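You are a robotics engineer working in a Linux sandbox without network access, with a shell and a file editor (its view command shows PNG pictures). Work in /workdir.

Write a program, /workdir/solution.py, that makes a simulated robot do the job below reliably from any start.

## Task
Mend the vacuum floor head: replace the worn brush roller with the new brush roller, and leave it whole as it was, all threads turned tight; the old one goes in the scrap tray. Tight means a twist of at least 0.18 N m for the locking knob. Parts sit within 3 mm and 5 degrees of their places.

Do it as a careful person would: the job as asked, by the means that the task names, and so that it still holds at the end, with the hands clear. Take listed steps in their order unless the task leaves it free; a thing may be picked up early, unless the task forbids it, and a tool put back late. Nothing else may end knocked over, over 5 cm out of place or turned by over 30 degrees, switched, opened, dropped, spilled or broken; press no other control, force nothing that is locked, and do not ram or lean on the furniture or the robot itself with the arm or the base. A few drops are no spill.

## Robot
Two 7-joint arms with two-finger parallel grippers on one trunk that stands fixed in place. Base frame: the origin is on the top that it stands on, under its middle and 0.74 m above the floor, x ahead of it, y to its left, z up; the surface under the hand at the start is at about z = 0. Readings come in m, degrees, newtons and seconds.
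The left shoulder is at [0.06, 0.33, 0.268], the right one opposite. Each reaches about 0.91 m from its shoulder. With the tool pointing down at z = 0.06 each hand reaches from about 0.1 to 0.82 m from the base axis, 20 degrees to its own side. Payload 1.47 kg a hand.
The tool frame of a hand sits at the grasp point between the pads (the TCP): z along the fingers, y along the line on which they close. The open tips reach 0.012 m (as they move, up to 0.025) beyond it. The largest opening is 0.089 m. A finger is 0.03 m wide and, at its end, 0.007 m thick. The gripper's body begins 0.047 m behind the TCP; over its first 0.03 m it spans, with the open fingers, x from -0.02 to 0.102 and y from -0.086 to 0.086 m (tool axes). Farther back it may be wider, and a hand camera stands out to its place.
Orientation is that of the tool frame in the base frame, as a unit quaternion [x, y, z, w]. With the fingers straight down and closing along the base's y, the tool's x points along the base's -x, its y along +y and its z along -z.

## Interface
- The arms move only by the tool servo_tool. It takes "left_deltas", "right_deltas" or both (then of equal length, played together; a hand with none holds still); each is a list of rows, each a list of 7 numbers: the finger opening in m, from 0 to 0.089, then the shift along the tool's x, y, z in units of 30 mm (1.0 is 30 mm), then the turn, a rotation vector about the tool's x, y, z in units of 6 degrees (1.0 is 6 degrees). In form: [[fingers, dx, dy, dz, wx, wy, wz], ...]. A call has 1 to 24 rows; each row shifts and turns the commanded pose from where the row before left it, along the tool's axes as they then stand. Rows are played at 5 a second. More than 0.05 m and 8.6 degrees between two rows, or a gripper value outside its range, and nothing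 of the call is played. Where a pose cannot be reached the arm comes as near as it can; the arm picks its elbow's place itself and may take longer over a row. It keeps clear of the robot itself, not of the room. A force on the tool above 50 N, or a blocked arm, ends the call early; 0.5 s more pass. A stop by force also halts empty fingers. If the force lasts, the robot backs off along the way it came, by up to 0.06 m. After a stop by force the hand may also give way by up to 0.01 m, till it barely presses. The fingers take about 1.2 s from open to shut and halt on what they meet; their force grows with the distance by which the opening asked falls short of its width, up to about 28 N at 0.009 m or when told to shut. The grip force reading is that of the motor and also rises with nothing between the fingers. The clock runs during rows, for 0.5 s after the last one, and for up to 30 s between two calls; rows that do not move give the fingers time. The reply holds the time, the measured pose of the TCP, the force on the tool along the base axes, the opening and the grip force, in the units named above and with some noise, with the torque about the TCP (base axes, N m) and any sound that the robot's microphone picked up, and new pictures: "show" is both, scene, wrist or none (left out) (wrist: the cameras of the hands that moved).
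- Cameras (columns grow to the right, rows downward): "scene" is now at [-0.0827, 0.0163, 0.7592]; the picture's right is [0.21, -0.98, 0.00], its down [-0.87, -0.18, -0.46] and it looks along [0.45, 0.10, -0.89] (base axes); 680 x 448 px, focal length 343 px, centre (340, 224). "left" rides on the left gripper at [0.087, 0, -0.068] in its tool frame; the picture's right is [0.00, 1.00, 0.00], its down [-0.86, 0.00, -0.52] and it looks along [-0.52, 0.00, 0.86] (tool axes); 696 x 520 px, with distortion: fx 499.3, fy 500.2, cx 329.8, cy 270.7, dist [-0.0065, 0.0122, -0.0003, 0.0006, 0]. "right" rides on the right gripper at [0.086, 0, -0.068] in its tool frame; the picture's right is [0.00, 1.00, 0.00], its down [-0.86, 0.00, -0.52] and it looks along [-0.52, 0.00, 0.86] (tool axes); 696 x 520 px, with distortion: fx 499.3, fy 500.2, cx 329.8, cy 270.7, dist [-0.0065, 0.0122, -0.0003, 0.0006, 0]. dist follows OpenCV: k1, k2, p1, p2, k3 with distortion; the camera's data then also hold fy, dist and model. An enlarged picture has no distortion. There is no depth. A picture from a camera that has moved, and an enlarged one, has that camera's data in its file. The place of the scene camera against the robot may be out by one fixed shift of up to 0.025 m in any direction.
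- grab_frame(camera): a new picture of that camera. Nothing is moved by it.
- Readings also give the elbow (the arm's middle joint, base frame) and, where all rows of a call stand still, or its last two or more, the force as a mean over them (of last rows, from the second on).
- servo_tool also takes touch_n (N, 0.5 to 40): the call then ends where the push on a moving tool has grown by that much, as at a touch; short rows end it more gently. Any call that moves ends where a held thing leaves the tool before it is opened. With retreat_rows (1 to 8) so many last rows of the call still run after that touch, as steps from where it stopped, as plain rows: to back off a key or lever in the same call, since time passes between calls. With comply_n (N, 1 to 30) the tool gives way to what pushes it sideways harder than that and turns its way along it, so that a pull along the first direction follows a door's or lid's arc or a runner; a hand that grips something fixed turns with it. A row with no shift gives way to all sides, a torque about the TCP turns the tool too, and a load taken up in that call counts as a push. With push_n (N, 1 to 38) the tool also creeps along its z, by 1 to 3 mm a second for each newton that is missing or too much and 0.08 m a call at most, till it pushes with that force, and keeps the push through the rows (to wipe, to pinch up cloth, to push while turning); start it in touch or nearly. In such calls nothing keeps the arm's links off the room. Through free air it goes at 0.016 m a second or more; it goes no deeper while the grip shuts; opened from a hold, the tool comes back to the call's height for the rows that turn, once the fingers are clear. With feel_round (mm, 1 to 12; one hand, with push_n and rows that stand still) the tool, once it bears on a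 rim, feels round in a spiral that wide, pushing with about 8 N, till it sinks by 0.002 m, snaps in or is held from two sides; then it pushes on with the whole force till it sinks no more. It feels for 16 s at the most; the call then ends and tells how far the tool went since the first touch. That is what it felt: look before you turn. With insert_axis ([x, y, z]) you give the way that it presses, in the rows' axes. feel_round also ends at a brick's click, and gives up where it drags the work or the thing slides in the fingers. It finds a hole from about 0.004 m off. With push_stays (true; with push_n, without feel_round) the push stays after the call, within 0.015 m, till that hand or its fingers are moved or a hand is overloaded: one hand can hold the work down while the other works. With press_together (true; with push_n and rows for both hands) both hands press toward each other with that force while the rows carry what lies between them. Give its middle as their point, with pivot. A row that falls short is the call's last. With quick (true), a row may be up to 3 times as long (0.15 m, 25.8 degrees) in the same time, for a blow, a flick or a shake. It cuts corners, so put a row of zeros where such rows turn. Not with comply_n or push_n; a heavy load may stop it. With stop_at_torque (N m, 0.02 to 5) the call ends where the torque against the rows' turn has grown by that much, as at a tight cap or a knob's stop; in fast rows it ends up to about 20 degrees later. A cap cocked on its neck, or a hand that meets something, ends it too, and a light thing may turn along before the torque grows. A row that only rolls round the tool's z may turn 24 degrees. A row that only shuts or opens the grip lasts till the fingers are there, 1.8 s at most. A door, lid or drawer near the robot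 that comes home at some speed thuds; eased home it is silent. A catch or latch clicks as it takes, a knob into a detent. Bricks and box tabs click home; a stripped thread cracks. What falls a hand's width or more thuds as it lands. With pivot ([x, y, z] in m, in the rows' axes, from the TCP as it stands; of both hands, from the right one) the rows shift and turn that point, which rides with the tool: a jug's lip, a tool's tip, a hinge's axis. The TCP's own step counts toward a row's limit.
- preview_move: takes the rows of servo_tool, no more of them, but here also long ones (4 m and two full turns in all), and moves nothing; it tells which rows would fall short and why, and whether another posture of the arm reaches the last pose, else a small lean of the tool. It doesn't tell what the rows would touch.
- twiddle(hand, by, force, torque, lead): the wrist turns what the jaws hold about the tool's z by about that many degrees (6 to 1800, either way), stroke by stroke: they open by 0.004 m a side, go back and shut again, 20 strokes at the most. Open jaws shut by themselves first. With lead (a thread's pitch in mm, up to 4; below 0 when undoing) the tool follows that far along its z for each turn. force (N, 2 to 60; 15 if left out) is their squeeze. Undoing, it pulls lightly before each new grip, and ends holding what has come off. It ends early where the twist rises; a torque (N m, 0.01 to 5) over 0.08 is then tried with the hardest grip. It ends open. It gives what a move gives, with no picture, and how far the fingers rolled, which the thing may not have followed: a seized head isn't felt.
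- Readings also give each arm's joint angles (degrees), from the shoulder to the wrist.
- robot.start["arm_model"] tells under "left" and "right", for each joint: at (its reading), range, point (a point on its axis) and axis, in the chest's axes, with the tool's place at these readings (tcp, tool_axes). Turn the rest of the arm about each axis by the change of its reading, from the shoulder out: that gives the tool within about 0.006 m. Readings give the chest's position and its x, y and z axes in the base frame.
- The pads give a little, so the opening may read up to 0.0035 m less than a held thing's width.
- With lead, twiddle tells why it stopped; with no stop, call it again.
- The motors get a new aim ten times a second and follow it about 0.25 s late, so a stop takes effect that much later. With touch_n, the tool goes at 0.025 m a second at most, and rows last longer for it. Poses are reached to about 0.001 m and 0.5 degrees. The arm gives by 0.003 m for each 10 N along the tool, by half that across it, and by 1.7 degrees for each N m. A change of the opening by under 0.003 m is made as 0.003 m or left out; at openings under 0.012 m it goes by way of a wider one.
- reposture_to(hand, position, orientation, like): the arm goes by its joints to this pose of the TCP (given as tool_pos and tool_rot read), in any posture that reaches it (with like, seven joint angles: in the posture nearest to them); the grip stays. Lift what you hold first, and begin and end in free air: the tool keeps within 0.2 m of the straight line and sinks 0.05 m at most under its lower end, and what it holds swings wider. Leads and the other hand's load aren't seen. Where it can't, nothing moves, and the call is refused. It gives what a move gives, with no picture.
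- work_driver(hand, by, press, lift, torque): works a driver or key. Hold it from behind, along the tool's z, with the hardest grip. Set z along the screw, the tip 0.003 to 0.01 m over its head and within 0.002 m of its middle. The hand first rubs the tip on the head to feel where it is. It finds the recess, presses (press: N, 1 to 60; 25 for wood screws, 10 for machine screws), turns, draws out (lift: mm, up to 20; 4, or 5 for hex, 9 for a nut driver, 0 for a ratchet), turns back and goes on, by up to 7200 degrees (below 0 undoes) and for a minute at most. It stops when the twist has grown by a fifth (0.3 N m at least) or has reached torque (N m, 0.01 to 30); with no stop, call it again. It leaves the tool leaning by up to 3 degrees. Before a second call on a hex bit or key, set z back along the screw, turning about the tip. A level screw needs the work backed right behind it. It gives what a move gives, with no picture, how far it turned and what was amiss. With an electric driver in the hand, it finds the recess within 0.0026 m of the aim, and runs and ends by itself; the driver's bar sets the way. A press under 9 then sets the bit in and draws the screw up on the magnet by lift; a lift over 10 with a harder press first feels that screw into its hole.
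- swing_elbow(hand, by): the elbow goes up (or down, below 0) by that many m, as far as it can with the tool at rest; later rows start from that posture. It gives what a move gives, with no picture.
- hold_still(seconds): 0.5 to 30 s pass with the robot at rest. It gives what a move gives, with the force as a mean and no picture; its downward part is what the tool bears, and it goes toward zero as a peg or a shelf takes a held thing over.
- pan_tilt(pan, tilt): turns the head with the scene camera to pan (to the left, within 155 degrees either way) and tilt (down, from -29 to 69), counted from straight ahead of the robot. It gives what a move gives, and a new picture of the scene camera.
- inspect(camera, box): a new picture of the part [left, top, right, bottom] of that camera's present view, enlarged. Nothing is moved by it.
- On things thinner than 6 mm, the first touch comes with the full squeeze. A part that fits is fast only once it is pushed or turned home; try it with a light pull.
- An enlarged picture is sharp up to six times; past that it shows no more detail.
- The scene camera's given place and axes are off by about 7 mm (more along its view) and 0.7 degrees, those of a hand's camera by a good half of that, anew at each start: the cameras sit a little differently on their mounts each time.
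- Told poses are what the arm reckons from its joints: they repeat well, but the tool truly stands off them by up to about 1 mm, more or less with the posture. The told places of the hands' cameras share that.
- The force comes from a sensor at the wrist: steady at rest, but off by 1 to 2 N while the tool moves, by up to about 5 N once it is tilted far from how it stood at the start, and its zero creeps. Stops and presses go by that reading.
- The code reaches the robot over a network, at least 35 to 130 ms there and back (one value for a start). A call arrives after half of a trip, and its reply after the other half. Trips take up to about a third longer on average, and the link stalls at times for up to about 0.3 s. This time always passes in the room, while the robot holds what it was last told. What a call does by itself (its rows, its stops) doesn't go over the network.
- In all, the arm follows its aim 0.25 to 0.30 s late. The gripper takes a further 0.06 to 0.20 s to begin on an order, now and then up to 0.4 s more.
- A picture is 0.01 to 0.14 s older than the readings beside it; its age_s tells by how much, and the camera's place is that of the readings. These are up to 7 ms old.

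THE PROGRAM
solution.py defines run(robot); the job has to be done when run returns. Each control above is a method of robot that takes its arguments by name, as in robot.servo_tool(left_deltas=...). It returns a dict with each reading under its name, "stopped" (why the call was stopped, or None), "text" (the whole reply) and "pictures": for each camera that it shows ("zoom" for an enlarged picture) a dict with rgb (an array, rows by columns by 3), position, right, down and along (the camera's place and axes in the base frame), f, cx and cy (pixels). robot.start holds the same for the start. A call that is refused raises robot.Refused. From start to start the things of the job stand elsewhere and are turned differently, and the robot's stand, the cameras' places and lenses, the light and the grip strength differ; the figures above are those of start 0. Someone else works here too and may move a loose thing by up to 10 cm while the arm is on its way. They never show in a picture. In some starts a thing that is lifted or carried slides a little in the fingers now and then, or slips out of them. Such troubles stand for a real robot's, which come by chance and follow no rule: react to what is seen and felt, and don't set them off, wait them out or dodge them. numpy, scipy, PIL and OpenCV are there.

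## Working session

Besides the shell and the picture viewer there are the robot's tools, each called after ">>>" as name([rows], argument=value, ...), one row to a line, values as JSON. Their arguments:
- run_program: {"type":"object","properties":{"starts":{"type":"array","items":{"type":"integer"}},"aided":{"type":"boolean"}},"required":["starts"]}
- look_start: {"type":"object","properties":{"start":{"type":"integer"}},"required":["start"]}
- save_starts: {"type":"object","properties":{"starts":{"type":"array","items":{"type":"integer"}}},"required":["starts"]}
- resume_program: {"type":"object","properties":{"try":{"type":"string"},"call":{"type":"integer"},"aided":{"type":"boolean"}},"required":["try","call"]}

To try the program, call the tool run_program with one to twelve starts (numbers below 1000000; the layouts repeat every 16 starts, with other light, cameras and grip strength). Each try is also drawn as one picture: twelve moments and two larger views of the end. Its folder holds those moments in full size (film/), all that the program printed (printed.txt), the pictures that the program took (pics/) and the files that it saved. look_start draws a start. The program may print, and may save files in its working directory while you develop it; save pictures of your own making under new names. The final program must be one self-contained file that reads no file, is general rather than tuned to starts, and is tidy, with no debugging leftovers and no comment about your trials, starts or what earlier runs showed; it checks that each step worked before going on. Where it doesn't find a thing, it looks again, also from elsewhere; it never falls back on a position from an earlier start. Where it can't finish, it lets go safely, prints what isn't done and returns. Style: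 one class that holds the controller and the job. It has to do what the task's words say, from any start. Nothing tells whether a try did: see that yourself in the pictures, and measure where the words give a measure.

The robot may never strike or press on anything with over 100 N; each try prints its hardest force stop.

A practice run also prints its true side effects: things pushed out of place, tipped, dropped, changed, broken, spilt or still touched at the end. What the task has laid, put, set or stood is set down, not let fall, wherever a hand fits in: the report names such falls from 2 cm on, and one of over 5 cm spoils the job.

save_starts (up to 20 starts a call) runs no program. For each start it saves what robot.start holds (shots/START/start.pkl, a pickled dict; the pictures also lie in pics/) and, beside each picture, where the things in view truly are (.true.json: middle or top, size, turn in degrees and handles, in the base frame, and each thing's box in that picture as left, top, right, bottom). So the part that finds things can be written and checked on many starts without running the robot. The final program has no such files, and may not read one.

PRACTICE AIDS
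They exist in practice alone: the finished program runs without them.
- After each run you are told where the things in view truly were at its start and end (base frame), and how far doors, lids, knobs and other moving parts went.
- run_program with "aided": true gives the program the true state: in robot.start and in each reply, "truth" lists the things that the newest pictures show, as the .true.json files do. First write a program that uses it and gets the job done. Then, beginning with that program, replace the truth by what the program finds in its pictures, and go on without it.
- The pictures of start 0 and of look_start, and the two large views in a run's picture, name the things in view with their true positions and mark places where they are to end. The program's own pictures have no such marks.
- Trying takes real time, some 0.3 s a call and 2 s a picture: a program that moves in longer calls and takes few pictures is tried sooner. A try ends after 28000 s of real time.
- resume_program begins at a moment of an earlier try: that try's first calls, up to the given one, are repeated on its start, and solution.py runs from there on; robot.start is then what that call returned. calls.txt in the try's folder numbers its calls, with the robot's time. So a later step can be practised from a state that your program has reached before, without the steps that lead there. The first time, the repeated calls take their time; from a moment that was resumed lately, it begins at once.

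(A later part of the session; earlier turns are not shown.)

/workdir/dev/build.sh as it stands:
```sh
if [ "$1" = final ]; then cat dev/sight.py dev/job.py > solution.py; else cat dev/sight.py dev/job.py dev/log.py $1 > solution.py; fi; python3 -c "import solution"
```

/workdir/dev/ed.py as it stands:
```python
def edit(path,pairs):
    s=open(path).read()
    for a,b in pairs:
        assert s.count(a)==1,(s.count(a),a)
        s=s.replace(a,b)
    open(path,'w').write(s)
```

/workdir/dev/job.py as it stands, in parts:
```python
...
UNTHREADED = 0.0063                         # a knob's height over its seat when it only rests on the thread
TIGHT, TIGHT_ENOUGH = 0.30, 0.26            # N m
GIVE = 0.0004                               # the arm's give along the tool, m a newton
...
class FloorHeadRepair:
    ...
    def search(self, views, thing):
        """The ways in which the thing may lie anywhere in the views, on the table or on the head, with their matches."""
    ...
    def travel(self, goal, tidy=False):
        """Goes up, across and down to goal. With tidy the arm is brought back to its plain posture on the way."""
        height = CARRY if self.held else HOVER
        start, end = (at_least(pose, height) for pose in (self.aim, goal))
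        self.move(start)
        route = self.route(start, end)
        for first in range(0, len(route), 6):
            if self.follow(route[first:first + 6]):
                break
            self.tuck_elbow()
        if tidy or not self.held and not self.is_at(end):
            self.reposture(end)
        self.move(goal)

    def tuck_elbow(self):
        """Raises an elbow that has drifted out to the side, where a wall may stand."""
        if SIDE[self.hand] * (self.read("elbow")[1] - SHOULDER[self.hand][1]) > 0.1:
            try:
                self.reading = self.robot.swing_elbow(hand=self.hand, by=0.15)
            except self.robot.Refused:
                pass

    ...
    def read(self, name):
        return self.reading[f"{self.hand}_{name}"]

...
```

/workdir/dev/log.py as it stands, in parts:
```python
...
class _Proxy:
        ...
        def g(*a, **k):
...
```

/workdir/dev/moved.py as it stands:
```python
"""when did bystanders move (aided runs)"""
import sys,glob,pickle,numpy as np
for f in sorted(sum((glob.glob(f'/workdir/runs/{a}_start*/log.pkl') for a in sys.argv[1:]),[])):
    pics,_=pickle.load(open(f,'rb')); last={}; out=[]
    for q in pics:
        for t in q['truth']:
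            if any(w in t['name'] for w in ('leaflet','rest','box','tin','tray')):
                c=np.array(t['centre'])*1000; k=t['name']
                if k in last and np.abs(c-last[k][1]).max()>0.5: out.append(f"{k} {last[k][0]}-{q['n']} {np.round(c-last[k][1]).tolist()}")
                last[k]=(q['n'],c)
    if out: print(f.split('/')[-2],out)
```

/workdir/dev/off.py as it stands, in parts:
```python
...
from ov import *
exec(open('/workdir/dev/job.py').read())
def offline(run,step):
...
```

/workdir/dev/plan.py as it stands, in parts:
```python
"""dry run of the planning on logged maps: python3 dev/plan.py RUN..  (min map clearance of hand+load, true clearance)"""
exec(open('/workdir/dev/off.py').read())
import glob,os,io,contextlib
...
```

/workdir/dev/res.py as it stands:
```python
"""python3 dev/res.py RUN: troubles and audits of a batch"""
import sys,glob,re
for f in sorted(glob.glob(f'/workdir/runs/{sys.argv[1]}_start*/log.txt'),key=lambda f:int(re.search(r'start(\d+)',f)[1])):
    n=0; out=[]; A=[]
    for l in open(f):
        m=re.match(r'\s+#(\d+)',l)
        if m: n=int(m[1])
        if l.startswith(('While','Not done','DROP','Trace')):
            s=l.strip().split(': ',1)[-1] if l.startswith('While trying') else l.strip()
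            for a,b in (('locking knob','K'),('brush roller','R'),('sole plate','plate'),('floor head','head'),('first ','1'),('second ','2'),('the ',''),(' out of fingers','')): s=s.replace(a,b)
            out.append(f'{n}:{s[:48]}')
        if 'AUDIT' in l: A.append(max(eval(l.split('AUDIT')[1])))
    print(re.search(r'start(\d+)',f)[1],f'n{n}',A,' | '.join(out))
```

>>> run_program(starts=[92,108,88,90,81,83,86,93], aided=true)

```text
start 92: the program ran to its end; ended at 1003 s after 575 calls; force stops 0; side effects: none; picture: runs/036_start92/film.png
truly, at the start (base frame, m): vacuum floor head middle [0.248, 0.191, 0.024], turned -99.0 degrees; new brush roller middle [0.416, 0.541, 0.021], turned -167.0 degrees; sole plate middle [0.215, 0.196, 0.037], turned -99.0 degrees; locking knob middle [0.268, 0.238, 0.039], turned -99.0 degrees; locking knob middle [0.252, 0.139, 0.039], turned -99.0 degrees; worn brush roller middle [0.185, 0.201, 0.026], turned -99.0 degrees; scrap tray top [0.43, 0.115, 0.004], turned 180.0 degrees; scrap tray middle [0.43, 0.115, 0.015], turned 180.0 degrees; leaflet middle [0.627, 0.239, 0.133], turned -83.0 degrees; brush rest middle [0.358, 0.456, 0.013], turned -104.0 degrees; motor filters box middle [0.43, 0.74, 0.07], turned -78.0 degrees
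truly, at the end (base frame, m): vacuum floor head middle [0.245, 0.189, 0.024], turned -98.0 degrees; new brush roller middle [0.184, 0.198, 0.026], turned 82.0 degrees; sole plate middle [0.213, 0.193, 0.037], turned -98.0 degrees; locking knob middle [0.264, 0.237, 0.039], turned -13.0 degrees; locking knob middle [0.251, 0.138, 0.039], turned 156.0 degrees; worn brush roller middle [0.433, 0.115, 0.022], turned -90.0 degrees; scrap tray top [0.43, 0.115, 0.004], turned 180.0 degrees; scrap tray middle [0.43, 0.115, 0.015], turned 180.0 degrees; brush rest middle [0.358, 0.456, 0.013], turned -104.0 degrees; leaflet middle [0.627, 0.239, 0.133], turned -83.0 degrees; motor filters box middle [0.43, 0.74, 0.07], turned -78.0 degrees
The floor head is mended.

start 108: the program ran to its end; ended at 1001 s after 596 calls; force stops 0; side effects: none; picture: runs/036_start108/film.png
truly, at the start (base frame, m): vacuum floor head middle [0.248, 0.191, 0.024], turned -99.0 degrees; new brush roller middle [0.416, 0.541, 0.021], turned -167.0 degrees; sole plate middle [0.215, 0.196, 0.037], turned -99.0 degrees; locking knob middle [0.268, 0.238, 0.039], turned -99.0 degrees; locking knob middle [0.252, 0.139, 0.039], turned -99.0 degrees; worn brush roller middle [0.185, 0.201, 0.026], turned -99.0 degrees; scrap tray top [0.43, 0.115, 0.004], turned 180.0 degrees; scrap tray middle [0.43, 0.115, 0.015], turned 180.0 degrees; leaflet middle [0.627, 0.239, 0.133], turned -83.0 degrees; brush rest middle [0.358, 0.456, 0.013], turned -104.0 degrees; motor filters box middle [0.43, 0.74, 0.07], turned -78.0 degrees; wheel wax tin lid middle [0.41, -0.32, 0.027], turned -90.0 degrees
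truly, at the end (base frame, m): vacuum floor head middle [0.241, 0.193, 0.024], turned -110.0 degrees; new brush roller middle [0.182, 0.215, 0.026], turned 70.0 degrees; sole plate middle [0.209, 0.205, 0.037], turned -110.0 degrees; locking knob middle [0.27, 0.236, 0.039], turned -15.0 degrees; locking knob middle [0.236, 0.142, 0.039], turned 133.0 degrees; worn brush roller middle [0.433, 0.116, 0.022], turned -91.0 degrees; scrap tray top [0.43, 0.115, 0.004], turned 180.0 degrees; scrap tray middle [0.43, 0.115, 0.015], turned 180.0 degrees; brush rest middle [0.358, 0.456, 0.013], turned -104.0 degrees; leaflet middle [0.627, 0.239, 0.133], turned -83.0 degrees; motor filters box middle [0.43, 0.74, 0.07], turned -78.0 degrees
While trying to put the worn roller in the scrap tray: the worn brush roller doesn't sit in its place
The floor head is mended.

start 88: the program ran to its end; ended at 984 s after 577 calls; force stops 0; side effects: none; picture: runs/036_start88/film.png
truly, at the start (base frame, m): vacuum floor head middle [0.313, -0.375, 0.024], turned -55.0 degrees; new brush roller middle [0.241, 0.099, 0.022], turned 84.0 degrees; sole plate middle [0.285, -0.394, 0.037], turned -55.0 degrees; locking knob middle [0.294, -0.327, 0.039], turned -55.0 degrees; locking knob middle [0.352, -0.409, 0.039], turned -55.0 degrees; worn brush roller middle [0.261, -0.411, 0.026], turned -55.0 degrees; scrap tray top [0.35, -0.61, 0.004], turned -90.0 degrees; brush rest middle [0.275, 0.002, 0.013], turned -60.0 degrees; wheel wax tin lid middle [0.36, -0.77, 0.027], turned -90.0 degrees; wheel wax tin middle [0.36, -0.77, 0.013], turned -90.0 degrees; scrap tray middle [0.35, -0.61, 0.015], turned -90.0 degrees; leaflet middle [0.585,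 -0.307, 0.133], turned -91.0 degrees; motor filters box middle [0.38, 0.29, 0.07], turned -78.0 degrees
truly, at the end (base frame, m): vacuum floor head middle [0.309, -0.363, 0.024], turned -59.0 degrees; new brush roller middle [0.255, -0.395, 0.026], turned -59.0 degrees; sole plate middle [0.28, -0.381, 0.037], turned -59.0 degrees; locking knob middle [0.294, -0.314, 0.039], turned -42.0 degrees; locking knob middle [0.346, -0.399, 0.039], turned -24.0 degrees; worn brush roller middle [0.35, -0.605, 0.022], turned 0.0 degrees; scrap tray top [0.35, -0.61, 0.004], turned -90.0 degrees; leaflet middle [0.585, -0.307, 0.133], turned -91.0 degrees; scrap tray middle [0.35, -0.61, 0.015], turned -90.0 degrees; brush rest middle [0.275, 0.002, 0.013], turned -60.0 degrees; motor filters box middle [0.38, 0.29, 0.07], turned -78.0 degrees
While trying to put the sole plate back: the sole plate isn't where it was
The floor head is mended.

start 90: the program ran to its end; ended at 1031 s after 594 calls; force stops 0; side effects: none; picture: runs/036_start90/film.png
truly, at the start (base frame, m): vacuum floor head middle [0.193, 0.066, 0.024], turned -86.0 degrees; new brush roller middle [0.355, 0.421, 0.018], turned 173.0 degrees; sole plate middle [0.16, 0.063, 0.037], turned -86.0 degrees; locking knob middle [0.202, 0.117, 0.039], turned -86.0 degrees; locking knob middle [0.209, 0.017, 0.039], turned -86.0 degrees; worn brush roller middle [0.13, 0.061, 0.026], turned -86.0 degrees; scrap tray top [0.35, -0.31, 0.004], turned -90.0 degrees; leaflet middle [0.484, -0.032, 0.133], turned -89.0 degrees; brush rest middle [0.34, 0.285, 0.013], turned -90.0 degrees; scrap tray middle [0.35, -0.31, 0.015], turned -90.0 degrees; motor filters box middle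 [0.38, 0.59, 0.07], turned -78.0 degrees
truly, at the end (base frame, m): vacuum floor head middle [0.187, 0.061, 0.024], turned -91.0 degrees; new brush roller middle [0.125, 0.062, 0.026], turned 89.0 degrees; sole plate middle [0.153, 0.061, 0.037], turned -92.0 degrees; locking knob middle [0.201, 0.11, 0.039], turned -47.0 degrees; locking knob middle [0.198, 0.01, 0.039], turned -14.0 degrees; worn brush roller middle [0.349, -0.316, 0.022], turned 0.0 degrees; scrap tray top [0.35, -0.31, 0.004], turned -90.0 degrees; brush rest middle [0.34, 0.285, 0.013], turned -90.0 degrees; leaflet middle [0.484, -0.032, 0.133], turned -89.0 degrees; motor filters box middle [0.38, 0.59, 0.07], turned -78.0 degrees
While trying to put the sole plate back: the sole plate isn't where it was
The floor head is mended.

start 81: the program ran to its end; ended at 981 s after 571 calls; force stops 0; side effects: none; picture: runs/036_start81/film.png
truly, at the start (base frame, m): vacuum floor head middle [0.396, 0.097, 0.024], turned -99.0 degrees; new brush roller middle [0.239, 0.385, 0.024], turned 102.0 degrees; sole plate middle [0.363, 0.102, 0.037], turned -99.0 degrees; locking knob middle [0.416, 0.145, 0.039], turned -99.0 degrees; locking knob middle [0.401, 0.046, 0.039], turned -99.0 degrees; worn brush roller middle [0.334, 0.107, 0.026], turned -99.0 degrees; scrap tray top [0.4, -0.26, 0.004], turned -90.0 degrees; brush rest middle [0.266, 0.317, 0.013], turned -91.0 degrees; scrap tray middle [0.4, -0.26, 0.015], turned -90.0 degrees; leaflet middle [0.66, 0.199, 0.133], turned -91.0 degrees; motor filters box middle [0.43, 0.64, 0.07], turned -78.0 degrees
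truly, at the end (base frame, m): vacuum floor head middle [0.394, 0.099, 0.024], turned -101.0 degrees; new brush roller middle [0.332, 0.112, 0.026], turned -101.0 degrees; sole plate middle [0.36, 0.106, 0.037], turned -101.0 degrees; locking knob middle [0.416, 0.146, 0.039], turned 35.0 degrees; locking knob middle [0.396, 0.048, 0.039], turned 22.0 degrees; worn brush roller middle [0.4, -0.255, 0.022], turned -180.0 degrees; scrap tray top [0.4, -0.26, 0.004], turned -90.0 degrees; leaflet middle [0.66, 0.199, 0.133], turned -91.0 degrees; brush rest middle [0.266, 0.317, 0.013], turned -91.0 degrees; wheel wax tin lid middle [0.41, -0.42, 0.027], turned -90.0 degrees; wheel wax tin middle [0.41, -0.42, 0.013], turned -90.0 degrees; scrap tray middle [0.4, -0.26, 0.015], turned -90.0 degrees
The floor head is mended.

start 83: the program ran to its end; ended at 1012 s after 571 calls; force stops 0; side effects: none; picture: runs/036_start83/film.png
truly, at the start (base frame, m): vacuum floor head middle [0.308, 0.078, 0.024], turned -128.0 degrees; new brush roller middle [0.211, 0.454, 0.018], turned 170.0 degrees; sole plate middle [0.282, 0.099, 0.037], turned -128.0 degrees; locking knob middle [0.349, 0.11, 0.039], turned -128.0 degrees; locking knob middle [0.287, 0.031, 0.039], turned -128.0 degrees; worn brush roller middle [0.258, 0.117, 0.026], turned -128.0 degrees; scrap tray top [0.35, -0.26, 0.004], turned -90.0 degrees; leaflet middle [0.622, 0.147, 0.133], turned -90.0 degrees; scrap tray middle [0.35, -0.26, 0.015], turned -90.0 degrees; brush rest middle [0.34, 0.335, 0.013], turned -90.0 degrees; motor filters box middle [0.38, 0.64, 0.07], turned -78.0 degrees; wheel wax tin lid middle [0.36, -0.42, 0.027], turned -90.0 degrees;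 wheel wax tin middle [0.36, -0.42, 0.013], turned -90.0 degrees
truly, at the end (base frame, m): vacuum floor head middle [0.316, 0.077, 0.024], turned -138.0 degrees; new brush roller middle [0.275, 0.124, 0.026], turned 41.0 degrees; sole plate middle [0.293, 0.102, 0.037], turned -138.0 degrees; locking knob middle [0.362, 0.101, 0.039], turned -170.0 degrees; locking knob middle [0.287, 0.035, 0.039], turned 84.0 degrees; worn brush roller middle [0.349, -0.265, 0.022], turned -180.0 degrees; scrap tray top [0.35, -0.26, 0.004], turned -90.0 degrees; brush rest middle [0.34, 0.335, 0.013], turned -90.0 degrees; leaflet middle [0.622, 0.147, 0.133], turned -90.0 degrees; scrap tray middle [0.35, -0.26, 0.015], turned -90.0 degrees; motor filters box middle [0.38, 0.64, 0.07], turned -78.0 degrees
While trying to lay the new roller in its seats: the new brush roller doesn't sit in its place
The floor head is mended.

start 86: the program ran to its end; ended at 1044 s after 599 calls; force stops 0; side effects: none; picture: runs/036_start86/film.png
truly, at the start (base frame, m): vacuum floor head middle [0.2, 0.099, 0.024], turned -66.0 degrees; new brush roller middle [0.341, 0.471, 0.018], turned 148.0 degrees; sole plate middle [0.17, 0.085, 0.037], turned -66.0 degrees; locking knob middle [0.191, 0.15, 0.039], turned -66.0 degrees; locking knob middle [0.232, 0.059, 0.039], turned -66.0 degrees; worn brush roller middle [0.143, 0.073, 0.026], turned -66.0 degrees; scrap tray top [0.3, -0.26, 0.004], turned -90.0 degrees; leaflet middle [0.574, 0.087, 0.133], turned -89.0 degrees; motor filters box middle [0.33, 0.64, 0.07], turned -78.0 degrees; brush rest middle [0.29, 0.335, 0.013], turned -90.0 degrees; scrap tray middle [0.3, -0.26, 0.015], turned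 -90.0 degrees
truly, at the end (base frame, m): vacuum floor head middle [0.194, 0.098, 0.024], turned -68.0 degrees; new brush roller middle [0.136, 0.074, 0.026], turned 112.0 degrees; sole plate middle [0.163, 0.085, 0.037], turned -67.0 degrees; locking knob middle [0.186, 0.149, 0.039], turned 171.0 degrees; locking knob middle [0.224, 0.057, 0.039], turned 96.0 degrees; worn brush roller middle [0.3, -0.254, 0.022], turned 0.0 degrees; scrap tray top [0.3, -0.26, 0.004], turned -90.0 degrees; brush rest middle [0.29, 0.335, 0.013], turned -90.0 degrees; leaflet middle [0.574, 0.087, 0.133], turned -89.0 degrees; motor filters box middle [0.33, 0.64, 0.07], turned -78.0 degrees; scrap tray middle [0.3, -0.26, 0.015], turned -90.0 degrees
While trying to lay the new roller in its seats: the new brush roller slipped out of the fingers
The floor head is mended.

start 93: the program ran to its end; ended at 1023 s after 598 calls; force stops 0; side effects: none; picture: runs/036_start93/film.png
truly, at the start (base frame, m): vacuum floor head middle [0.252, 0.055, 0.024], turned -127.0 degrees; new brush roller middle [0.432, 0.421, 0.024], turned -81.0 degrees; sole plate middle [0.225, 0.075, 0.037], turned -127.0 degrees; locking knob middle [0.292, 0.087, 0.039], turned -127.0 degrees; locking knob middle [0.232, 0.007, 0.039], turned -127.0 degrees; worn brush roller middle [0.201, 0.092, 0.026], turned -127.0 degrees; scrap tray top [0.4, -0.26, 0.004], turned -90.0 degrees; leaflet middle [0.557, 0.028, 0.133], turned -94.0 degrees; brush rest middle [0.422, 0.351, 0.013], turned -107.0 degrees; scrap tray middle [0.4, -0.26, 0.015], turned -90.0 degrees; motor filters box middle [0.43, 0.64, 0.07], turned -78.0 degrees
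truly, at the end (base frame, m): vacuum floor head middle [0.247, 0.056, 0.024], turned -126.0 degrees; new brush roller middle [0.196, 0.093, 0.026], turned 54.0 degrees; sole plate middle [0.22, 0.077, 0.037], turned -126.0 degrees; locking knob middle [0.287, 0.089, 0.039], turned 50.0 degrees; locking knob middle [0.227, 0.009, 0.039], turned -15.0 degrees; worn brush roller middle [0.4, -0.264, 0.022], turned 180.0 degrees; scrap tray top [0.4, -0.26, 0.004], turned -90.0 degrees; leaflet middle [0.557, 0.028, 0.133], turned -94.0 degrees; brush rest middle [0.422, 0.351, 0.013], turned -107.0 degrees; scrap tray middle [0.4, -0.26, 0.015], turned -90.0 degrees; motor filters box middle [0.43, 0.64, 0.07], turned -78.0 degrees
While trying to put the sole plate back: the sole plate slipped out of the fingers
The floor head is mended.
```

```bash
cd /workdir; python3 dev/res.py 036; python3 dev/moved.py 036; python3 - <<'E'
import glob,re
for f in sorted(glob.glob('runs/036_*/log.txt')):
    L=[l for l in open(f) if l.startswith('    #')]
    E=[(l.split()[0],l.split()[2],l.split()[3],eval(re.search(r'E(\[.*?\])',l).group(1))) for l in L]
    r=min((e for e in E if e[1]=='r'),key=lambda e:e[3][1]); l=max((e for e in E if e[1]=='l'),key=lambda e:e[3][1])
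    print(f[5:-8],r,l,sum(e[2]=='swing' for e in E), min(e[3][0] for e in E))
E
grep -B1 -A3 " swing " runs/036_start92/log.txt | cut -c1-220 | head -40
```

```text
81 n571 [0.28, 0.28] 
83 n571 [0.32, 0.31] 315:new R doesn't sit in its place
86 n599 [0.23, 0.36] 300:new R slipped | 321:new R slipped
88 n577 [0.32, 0.28] 256:worn R doesn't sit in its place | 305:fingers meet something beside plate | 311:plate isn't where it was
90 n594 [0.3, 0.33] 332:plate isn't where it was
92 n575 [0.25, 0.34] 
93 n598 [0.21, 0.34] 344:plate slipped
108 n596 [0.25, 0.36] 291:worn R doesn't sit in its place
036_start108 ('#38', 'r', 'servo', [-74, -450, 505]) ('#273', 'l', 'servo', [-6, 468, 524]) 3 -148
036_start81 ('#443', 'r', 'servo', [11, -469, 527]) ('#9', 'l', 'servo', [30, 510, 503]) 10 -120
036_start83 ('#38', 'r', 'servo', [-75, -449, 505]) ('#11', 'l', 'servo', [-33, 447, 525]) 6 -119
036_start86 ('#544', 'r', 'servo', [-26, -479, 511]) ('#20', 'l', 'servo', [-50, 432, 525]) 5 -185
036_start88 ('#355', 'r', 'servo', [-37, -503, 490]) ('#331', 'l', 'servo', [90, 501, 510]) 13 -161
036_start90 ('#538', 'r', 'servo', [-13, -515, 490]) ('#368', 'l', 'servo', [-47, 464, 512]) 11 -192
036_start92 ('#39', 'r', 'servo', [-74, -450, 505]) ('#279', 'l', 'repos', [-6, 466, 525]) 2 -143
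036_start93 ('#43', 'r', 'servo', [-73, -451, 505]) ('#11', 'l', 'servo', [103, 580, 424]) 7 -157
    #20 t29.6 l servo n2  (397.5 270.9 449.9|180.0 19.9 -0.2) e1.2/0.2 F[-0.1, 0.5, -0.1] Mz-0.02 g0.0889 J3,7 -14.1,25.5 E[-50, 432, 525] 
    #21 t30.7 l swing n0  (398.0 269.9 449.9|180.0 19.9 -0.2) e0.0/0.0 F[0.0, 0.6, 0.0] Mz-0.01 g0.0889 J3,7 -5.8,18.4 E[-67, 391, 530] 
      SWING time_s: 30.7 left_tool_pos: [0.398, 0.2699, 0.4499] left_tool_rot: [0.985, 0.0, 0.173, -0.002] left_contact_force: [0.0, 0.6, 0.0] left_moment: [-0.08, -0.01, -0.01] left_finger_gap: 0.0889 left_grasp
      TEXT ['left hand out of reach, approached as far as the arm can: row 1']
    #22 t31.8 l repos n0  (398.1 270.2 449.7|179.9 19.9 -0.4) e0.0/0.0 F[0.0, 0.5, 0.1] Mz-0.01 g0.0889 J3,7 -0.4,13.7 E[-75, 364, 531] 
--
    #39 t62.1 r servo n6  (392.4 -340.9 430.4|180.0 20.1 -0.1) e1.0/0.2 F[-0.5, -0.7, 0.1] Mz0.04 g0.0889 J3,7 -20.8,18.6 E[-74, -450, 505] 
    #40 t63.4 r swing n0  (392.6 -340.5 430.2|180.0 20.1 -0.1) e0.0/0.0 F[-0.6, -0.7, -0.1] Mz0.04 g0.0889 J3,7 -7.9,5.0 E[-94, -368, 520] 
      SWING time_s: 63.4 left_tool_pos: [0.39, 0.4696, 0.4201] left_tool_rot: [0.985, -0.001, 0.174, -0.001] left_contact_force: [0.3, 0.5, 0.1] left_moment: [-0.08, 0.04, -0.01] left_finger_gap: 0.0889 left_gras
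      TEXT ['right hand out of reach, approached as far as the arm can: row 1']
    #41 t65.2 r servo n6  (389.6 -471.2 419.8|180.0 20.2 -0.2) e1.3/0.3 F[-0.3, -0.7, 0.0] Mz0.04 g0.0889 J3,7 -23.5,-11.3 E[-90, -374, 521] 
```

```bash
cd /workdir; python3 - <<'E'
import glob,re
for f in sorted(glob.glob('runs/036_*/log.txt'))+['runs/034_start73/log.txt','runs/034_start64/log.txt']:
    t=open(f).read()
    print(f[5:-8])
    for m in re.finditer(r'(    #[^\n]*\n)> twist_tight\n(.*?)  -> (\w+)',t,re.S):
        print('   pre',re.search(r'Mz(\S+)',m.group(1)).group(1),m.group(1).split()[2],'T',re.findall(r'Mz(\S+)',m.group(2)),'Fz',[x for x in re.findall(r'F\[\S+ \S+ (\S+)\]',m.group(2))][-2:],'g',re.findall(r' g(\S+)',m.group(2))[-2],'yaw',re.findall(r'\|(\S+)',m.group(2))[-2],m.group(3))
    for a in re.findall(r'AUDIT (.*)',t): print('   A',a)
E
```

```text
036_start108
   pre -0.07 r T ['0.09', '0.11', '0.22', '0.19', '0.2', '0.19', '0.08', '0.07', '0.07', '-0.01', '0.26', '0.24', '0.35', '0.33', '0.03'] Fz ['17.5', '0.3'] g 0.0247 yaw -168.4 True
   pre -0.1 r T ['0.11', '0.27', '0.19', '0.23', '0.19', '0.14', '0.1', '0.08', '0.04', '0.24', '0.38', '0.14', '0.43', '0.13'] Fz ['16.0', '1.1'] g 0.0247 yaw -37.1 True
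   A [0.07, 0.0, 0.19, 0.19, 0.25, 0.2, 0.15, 0.09, 0.05]
   A [0.19, 0.3, 0.32, 0.36, 0.29, 0.25, 0.18, 0.13, 0.07]
036_start81
   pre 0.05 r T ['0.09', '0.17', '0.21', '0.2', '0.14', '0.13', '0.09', '0.04', '0.09', '0.28', '0.33', '0.32', '-0.1'] Fz ['15.8', '0.2'] g 0.025 yaw 176.2 True
   pre -0.15 l T ['0.35', '0.33', '0.09'] Fz ['11.6', '0.4'] g 0.0257 yaw 126.6 True
   A [0.28, 0.18, 0.16, 0.09, 0.08, 0.02, 0.03, 0.02, 0.03]
   A [0.21, 0.15, 0.06, 0.08, 0.02, 0.13, 0.28, 0.25, 0.25]
036_start83
   pre -0.11 l T ['0.11', '0.18', '0.21', '0.25', '0.3', '0.38', '0.02'] Fz ['11.8', '0.0'] g 0.0252 yaw 104.4 True
   pre 0.01 l T ['0.14', '0.22', '0.25', '0.31', '0.35', '0.12'] Fz ['13.4', '0.1'] g 0.0252 yaw 113.6 True
   A [0.02, 0.03, 0.25, 0.32, 0.26, 0.11, 0.13, 0.01, 0.04]
   A [0.31, 0.23, 0.17, 0.2, 0.13, 0.12, 0.03, 0.17, 0.26]
036_start86
   pre -0.1 r T ['0.17', '0.19', '0.22', '0.29', '0.33', '0.36', '0.02'] Fz ['14.5', '1.9'] g 0.0251 yaw -178.5 True
   pre -0.01 r T ['0.24', '0.25', '0.16', '0.14', '0.09', '0.03', '0.15', '0.25', '0.28', '0.37', '0.44', '0.03'] Fz ['15.5', '0.6'] g 0.0251 yaw -147.1 True
   A [0.23, 0.23, 0.21, 0.16, 0.06, 0.04, -0.01, 0.01, 0.02]
   A [0.36, 0.32, 0.28, 0.24, 0.17, 0.15, 0.08, 0.07, 0.04]
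036_start88
   pre 0.01 r T ['0.0', '0.05', '0.08', '0.14', '0.16', '0.21', '0.22', '0.12', '0.35', '0.38', '0.12'] Fz ['13.7', '0.1'] g 0.0253 yaw 127.1 True
   pre -0.01 r T ['0.21', '0.27', '0.33', '0.39', '0.11'] Fz ['11.6', '0.2'] g 0.0249 yaw -142.4 True
   A [0.27, 0.32, 0.22, 0.17, 0.12, 0.06, 0.04, 0.04, 0.04]
   A [0.13, 0.28, 0.22, 0.23, 0.2, 0.15, 0.06, 0.07, 0.02]
036_start90
   pre -0.06 r T ['0.23', '0.27', '0.33', '0.3', '0.38', '0.11'] Fz ['13.0', '-0.5'] g 0.0252 yaw -126.8 True
   pre -0.03 r T ['0.07', '0.11', '0.15', '0.17', '0.2', '0.3', '0.35', '0.29', '0.42', '0.14'] Fz ['14.0', '-0.3'] g 0.0252 yaw 152.2 True
   A [0.21, 0.12, 0.09, 0.13, 0.05, 0.12, 0.29, 0.3, 0.22]
   A [0.1, 0.04, 0.09, 0.28, 0.33, 0.28, 0.21, 0.14, 0.11]
036_start92
   pre 0.12 r T ['0.31', '0.29', '0.35', '-0.08'] Fz ['10.5', '0.6'] g 0.0255 yaw -135.0 True
   pre -0.05 r T ['0.29', '0.25', '0.2', '0.18', '0.16', '0.1', '0.06', '0.31', '0.33', '0.23', '0.44', '0.22'] Fz ['17.1', '1.9'] g 0.0247 yaw -40.9 True
   A [0.25, 0.21, 0.15, 0.11, 0.06, 0.0, 0.03, 0.03, 0.03]
   A [0.32, 0.34, 0.28, 0.22, 0.18, 0.1, 0.07, 0.07, 0.05]
036_start93
   pre -0.12 r T ['0.11', '0.13', '0.17', '0.26', '0.3', '0.32', '0.15'] Fz ['11.8', '-0.4'] g 0.0248 yaw -141.4 True
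   pre -0.04 l T ['0.05', '0.11', '0.13', '0.21', '0.22', '0.25', '0.34', '0.35', '0.13'] Fz ['14.2', '-0.8'] g 0.0253 yaw 54.7 True
   A [0.05, 0.01, 0.14, 0.2, 0.21, 0.18, 0.13, 0.01, 0.03]
   A [0.34, 0.3, 0.25, 0.18, 0.14, 0.12, 0.07, 0.05, 0.02]
034_start73
   pre -0.12 r T ['0.27', '0.37', '0.33', '0.06'] Fz ['12.1', '0.0'] g 0.0255 yaw -150.5 True
   pre 0.03 l T ['0.16', '0.22', '0.23', '0.22', '0.16', '0.14', '0.1', '0.06', '0.09', '0.19', '0.29', '0.29', '0.44', '0.47', '0.14'] Fz ['16.5', '0.5'] g 0.0252 yaw 96.6 True
   A [0.02, 0.17, 0.24, 0.22, 0.15, 0.11, 0.05, 0.04, 0.04]
   A [0.33, 0.31, 0.39, 0.3, 0.29, 0.22, 0.18, 0.13, 0.1]
034_start64
   pre 0.0 l T ['0.03', '0.07', '0.12', '0.24', '0.26', '0.34', '0.35', '0.0'] Fz ['11.0', '-0.3'] g 0.0253 yaw 95.7 True
   pre -0.04 r T ['0.16', '0.26', '0.27', '0.26', '0.21', '0.21', '0.2', '0.09', '0.11', '0.07', '0.14', '0.32', '0.28', '0.45', '-0.03'] Fz ['18.1', '0.0'] g 0.0249 yaw -178.9 True
   A [0.26, 0.23, 0.2, 0.12, 0.08, 0.04, 0.03, 0.04, 0.03]
   A [0.22, 0.2, 0.2, 0.07, 0.03, 0.01, 0.14, 0.3, 0.33]
```

```bash
cd /workdir; python3 dev/sum.py 036_start88 254 258 | cut -c1-130| head -16;  python3 dev/sum.py 036_start108 289 292 | cut -c1-130 | head -14; python3 dev/sum.py 036_start83 310 316 | cut -c1-130 | head -24; python3 dev/sum.py 036_start88 298 312 | cut -c1-170
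```

```text
#254 r n3 (395 -609.5 81.7|-179.8 0.1 -0.1) e0.5/0.2 F[-0.1 -0.3 1.1] Mz01 g0.0444 J3,7 -9.5,-41.7 E[133 -383 552]
> confirm worn R tray
#255 r n5 (414 -609 189.9|-179.8 0.1 -0.1) e1.5/0.2 F[-0.2 -0.3 0.6] Mz01 g0.0884 J3,7 -9.2,-38.4 E[96 -359 562]
#256 r n2 L (414 -609.3 189.5|-179.9 0.1 -0.1) e1.5/0.2 F[-0.1 -0.3 0.7] Mz01 g0.0884 J3,7 -9.2,-38.4 E[96 -360 562]
fit tray v1 m0.97 (350 -609 0.0|0 0 0) moved 0.3 err [0. 1. 0.]
fit worn R v1 m0.50 (349.2 -603.6 22.0|0.3 0 0) moved 5.5 err [-0.8 1.4 0. ]
fit worn R v1 m0.50 (349.2 -603.6 22.0|0.3 0 0) moved 5.5 err [-0.8 1.4 0. ]
fit worn R v1 m0.50 (349.2 -603.6 22.0|0.3 0 0) moved 12.4 err [-0.8 1.4 0. ]
fit worn R v1 m0.54 (349.3 -603.6 22.0|0.3 0 0) moved 13.9 err [-0.7 1.4 0. ]
fit worn R v1 m0.17 (324 -603.7 22.0|0.3 0 0) moved 5.3 err [-26. 1.3 0. ]
fit worn R v1 m0.72 (383.1 -603.4 22.0|0.4 0 0) moved 9 err [33.1 1.6 0. ]
!! put the worn roller in the tray: the worn R doesnt sit in its place
> let_go
#257 r n1 (414.3 -609.2 190.5|-179.9 0.1 -0.1) e1.3/0.2 F[-0.3 -0.1 0.7] Mz01 g0.0884 J3,7 -9.2,-38.4 E[96 -360 562]
#258 r n1 (414.3 -609.2 190.4|-179.9 0.1 -0.1) e0.1/0 F[-0.5 -0.2 0.7] Mz01 g0.0884 J3,7 -9.2,-38.4 E[96 -360 562]
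> seek worn R
#289 l n3 (429.8 45.4 80.8|89.5 -2.7 -0.1) e0.6/0 F[-0.3 -0.5 -0.3] Mz02 g0.0439 J3,7 -13.5,-53.2 E[143 245 541]
> confirm worn R tray
#290 l n5 (428.3 5.4 188.2|89.5 -2.7 -0.1) e1.4/0 F[-0.3 -0.6 -0.4] Mz02 g0.0888 J3,7 -11.3,-48.4 E[122 264 552]
#291 l n2 L (428.6 5.6 187.9|89.5 -2.7 -0.1) e1.2/0 F[-0.2 -0.5 -0.3] Mz02 g0.0888 J3,7 -11.4,-48.4 E[122 264 552]
fit tray v1 m0.99 (429.5 116.7 0.0|89.9 0 0) moved 1.1 err [-0.5 1.7 -0. ]
fit worn R v1 m0.48 (432.9 116.8 22.0|89.6 0 0) moved 3.4 err [-0.1 0.8 -0. ]
fit worn R v1 m0.48 (432.9 116.8 22.0|89.6 0 0) moved 3.4 err [-0.1 0.8 -0. ]
fit worn R v1 m0.48 (432.9 116.8 22.0|89.6 0 0) moved 12.6 err [-0.1 0.8 -0. ]
fit worn R v1 m0.48 (432.9 116.8 22.0|89.6 0 0) moved 12.3 err [-0.1 0.8 -0. ]
fit worn R v1 m0.40 (432.8 100.2 22.0|89.6 0 0) moved 10.1 err [ -0.2 -15.8 -0. ]
fit worn R v1 m0.18 (433 129 22.0|89.5 0 0) moved 14.1 err [-0. 13. -0.]
fit worn R v1 m0.63 (432.6 74.3 22.0|89.6 0 0) moved 4.1 err [ -0.4 -41.7 -0. ]
fit worn R v1 m0.09 (433.1 144.8 22.0|89.6 0 0) moved 17.3 err [ 0.1 28.8 -0. ]
!! put the worn roller in the tray: the worn R doesnt sit in its place
#310 l n1 (217.3 59.3 69.5|54.1 0 0.4) e0.7/0.4 F[0.0 -0.3 -1.8] Mz02 g0.036 J3,7 31.1,-75.7 E[24 320 563]
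#311 l n9 {touch_n: 3} (217.2 59.5 44.9|54.1 0 0.3) e0.6/0.4 F[0.2 -0.1 -1.2] Mz02 g0.036 J3,7 32.5,-73.2 E[49 304 564]
short -0.1
> release
#312 l n1 (217.4 59.2 44.9|54.3 0 0.3) e0.5/0.5 F[0.4 -0.3 0.0] Mz0 g0.0439 J3,7 32.6,-73.1 E[49 304 564]
#313 l n3 (217.2 59.5 84.8|54.3 -0.1 0.1) e0.6/0.6 F[0.2 -0.4 0.0] Mz02 g0.0439 J3,7 30.0,-76.6 E[10 330 561]
> confirm new R head
#314 l n5 (193.5 27 189.8|54.3 -0.2 0.3) e0.8/0.6 F[-0.1 -0.1 0.3] Mz01 g0.0888 J3,7 28.6,-72.5 E[-33 365 549]
#315 l n2 L (193.5 27.1 189.4|54.2 -0.1 0.4) e1.0/0.5 F[0.0 -0.2 -0.3] Mz01 g0.0888 J3,7 28.6,-72.5 E[-33 365 549]
fit head v1 m0.86 (319.6 73.2 0.0|-35.7 0 0) moved 1.2 err [ 0.4 1.5 -0. ]
fit new R v1 m0.39 (264.8 124.7 18.8|54.5 0 0) moved 12.2 err [ 5.8 9.7 -7.2]
fit new R v1 m0.41 (264.8 124.7 18.7|54.5 0 0) moved 12.3 err [ 5.8 9.7 -7.3]
fit new R v1 m0.45 (264.7 124.6 18.8|54.5 0 0) moved 22.9 err [ 5.7 9.6 -7.2]
fit new R v1 m0.28 (264.4 124.1 19.2|54.5 0 0) moved 7.4 err [ 5.4 9.1 -6.8]
fit new R v1 m0.34 (266.4 127.1 16.9|54.5 0 0) moved 39.8 err [ 7.4 12.1 -9.1]
fit new R v1 m0.27 (275.7 140 6.3|54.4 0 0) moved 19.9 err [ 16.7 25. -19.7]
fit new R v1 m0.32 (266.5 127.1 16.9|54.5 0 0) moved 58.5 err [ 7.5 12.1 -9.1]
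fit new R v1 m0.16 (291.6 162.2 15.5|54.4 0 0) moved 15.2 err [ 32.6 47.2 -10.5]
!! lay the new roller in its seats: the new R doesnt sit in its place
> let_go
#316 l n1 (193.6 27.1 189.4|54.2 -0.1 0.4) e0.9/0.5 F[0.1 -0.4 0.0] Mz01 g0.0888 J3,7 28.6,-72.5 E[-33 365 549]
#298 r n6 (310.6 -342.9 188.9|118.7 0 0.2) e1.0/0.2 F[-0.1 -0.3 0.7] Mz01 g0.0889 J3,7 -9.0,64.8 E[-107 -358 513]
#299 r n5 (282.4 -236.1 189.2|120.3 0.4 -0.1) e0.9/0.4 F[-0.3 -0.4 0.9] Mz01 g0.0889 J3,7 4.5,79.8 E[-112 -382 505]
#300 r repos n0 (282.2 -235.9 190.2|120.2 0.1 -0.1) e0.0/0 F[-0.3 -0.8 0.5] Mz01 g0.0889 J3,7 2.0,81.4 E[-109 -392 505]
#301 r n2 L (282.2 -235.9 190.1|120.2 0.1 -0.1) e0.4/0.2 F[-0.3 -0.7 0.4] Mz01 g0.0889 J3,7 2.1,81.4 E[-109 -392 505]
fit plate v1 m0.76 (268.1 -211.3 -28.0|-59.9 0 0) moved 0.7 err [-0. 0.5 -0. ]
#302 r n5 (261.8 -201.3 81.5|120.1 -0.1 0.1) e0.7/0.1 F[-0.2 -0.5 0.5] Mz01 g0.0319 J3,7 7.7,87.7 E[-47 -376 542]
#303 r n2 L (261.9 -201.3 81.8|120.1 -0.2 -0.1) e0.4/0.3 F[-0.2 -0.2 1.0] Mz0 g0.0319 J3,7 7.6,87.6 E[-48 -376 541]
fit plate v1 m0.76 (267.5 -211.2 -28.0|-59.9 0 0) moved 0.6 err [-0.5 0.6 -0. ]
> lower
#304 r n1 (261 -200.9 62.3|120.1 -0.2 -0.1) e0.6/0.3 F[-0.7 -0.4 0.9] Mz01 g0.0319 J3,7 8.2,87.7 E[-27 -365 551]
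#305 r n10 {touch_n: 3} (261.4 -200.6 42.6|120.1 -0.1 -0.2) e10.6/0.2 F[-0.7 -0.2 1.3] Mz0 g0.0319 J3,7 8.7,87.6 E[0 -351 559] STOP8 the force on the tool changed by as m
short 10.6
!! put the plate back: the fingers meet something beside the plate
> let_go
#306 r n1 (261.4 -200.6 42.6|120.1 -0.2 -0.1) e0.0/0.1 F[-0.9 -0.1 1.0] Mz0 g0.042 J3,7 8.7,87.6 E[0 -351 559]
#307 r n7 (260.6 -200.6 169.7|120.1 -0.2 -0.1) e0.9/0 F[-0.5 -0.4 0.2] Mz01 g0.042 J3,7 7.3,87.3 E[-105 -401 506]
> pick plate
#308 r n6 (289 -224.5 188.0|118.4 0.3 0) e1.4/0.3 F[-0.1 0.1 -0.2] Mz01 g0.0884 J3,7 3.3,84.4 E[-96 -388 515]
#309 r n1 (281.2 -235.3 190.4|120 0.3 0.1) e0.6/0.3 F[-0.6 0.0 0.5] Mz02 g0.0884 J3,7 2.1,82.1 E[-108 -393 505]
#310 r repos n0 (281.3 -235.4 189.7|120 -0.1 -0.2) e0.0/0 F[-0.5 -0.3 0.7] Mz01 g0.0884 J3,7 -8.0,89.1 E[-91 -433 503]
#311 r n2 L (281.3 -235.4 189.8|120 -0.1 -0.1) e0.3/0.1 F[-0.2 -0.2 0.5] Mz01 g0.0884 J3,7 -7.9,89.1 E[-91 -432 503]
fit plate v1 m0.03 (261.6 -208.3 -28.0|-63.3 0 0) moved 6.6 err [-34.1 6.8 -0. ]
fit plate v1 m0.02 (273.6 -227.6 -28.0|-60.2 0 0) moved 17.4 err [-24.3 -13.6 -0. ]
!! put the plate back: the plate isnt where it was
> let_go
#312 r n1 (281.3 -235.4 189.8|120 -0.1 -0.1) e0.3/0.1 F[-0.4 -0.2 0.3] Mz02 g0.0884 J3,7 -7.9,89.1 E[-91 -432 503]
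```

```bash
cd /workdir; cat > /tmp/e.py <<'E'
import sys; sys.path.insert(0,'/workdir/dev')
from ed import edit
edit('/workdir/dev/job.py',[
("range(0, len(route), 6)","range(0, len(route), 4)"),("route[first:first + 6]","route[first:first + 4]"),
("SHOULDER[self.hand][1]) > 0.1:","SHOULDER[self.hand][1]) > 0.085:"),
("TIGHT, TIGHT_ENOUGH = 0.30, 0.26 ","TIGHT, TIGHT_ENOUGH = 0.31, 0.27 "),
])
E
python3 /tmp/e.py; sh dev/build.sh final; awk 'length>120 {print FILENAME": "FNR": "length": "$0}' dev/sight.py dev/job.py; python3 -m pyflakes solution.py 2>&1 | head
```

```text
dev/sight.py: 191: 128:     shape = sorted(shape, key=lambda solid: (solid[0] == JOURNAL) * (camera / solid[1][0, 0] - 1 if solid[0] == JOURNAL else 0))
dev/sight.py: 304: 131:     colours = [colour for colour in np.unique(paint(shape, lambda p: p[:, :2] / CELL + 50, (101, 101))[0]) if 0 < colour < JOURNAL]
dev/sight.py: 321: 131:             (labels == colour) / max((labels == colour).sum(), 1) - 0.7 * ring / ring.sum())) for i, colour in enumerate(colours)))
dev/job.py: 130: 121:         if all(self.lower(goal @ frame(x=0.0006 * n), 0.025, beyond=0) > 0.007 for n in (0, -2, 2, -1, 1, -3, 3, -4, 4)):
dev/job.py: 369: 129:         return self.free_spot(self.free_cells(plate), plate.cover, plate.grips[:1], self.head.pose[:2, 3], self.hands_for(plate))
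dev/job.py: 394: 122:         margin, inside = (read_map(distances, apply(poses, cover)).min(1) for distances in (room, distance_map(self.low)))
dev/job.py: 396: 124:         bother = 10 * np.linalg.norm(held[:, :2, 3] - near, axis=1) + abs(wrap(angles(held)[0] - angles(self.aim)[0])) / 180
dev/job.py: 478: 123:         for hand, y in (("right", 0.47), ("left", 0.08), ("left", 0.27), ("left", 0.47), ("right", 0.27), ("right", 0.08)):
dev/job.py: 497: 125:         self.low = cv2.morphologyEx(cv2.morphologyEx(low, cv2.MORPH_CLOSE, np.ones((9, 9))), cv2.MORPH_OPEN, np.ones((9, 9)))
dev/job.py: 588: 121:         """The ways in which the thing may lie anywhere in the views, on the table or on the head, with their matches."""
dev/job.py: 618: 129:         self.head.pose, match = self.fit_thing(views, self.head, self.head.pose, FLAT, reaches=(24, 14, 7, 4, 4), calibrate=True)
dev/job.py: 666: 122:         other_arm, trunk = (np.minimum(np.linalg.norm(tcp - foot, axis=-1), np.linalg.norm(camera - foot, axis=-1) + 0.05)
dev/job.py: 731: 127:             self.reading = self.robot.reposture_to(hand=self.hand, position=pose[:3, 3].tolist(), orientation=turn, like=plain)
python3.13: No module named pyflakes
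```

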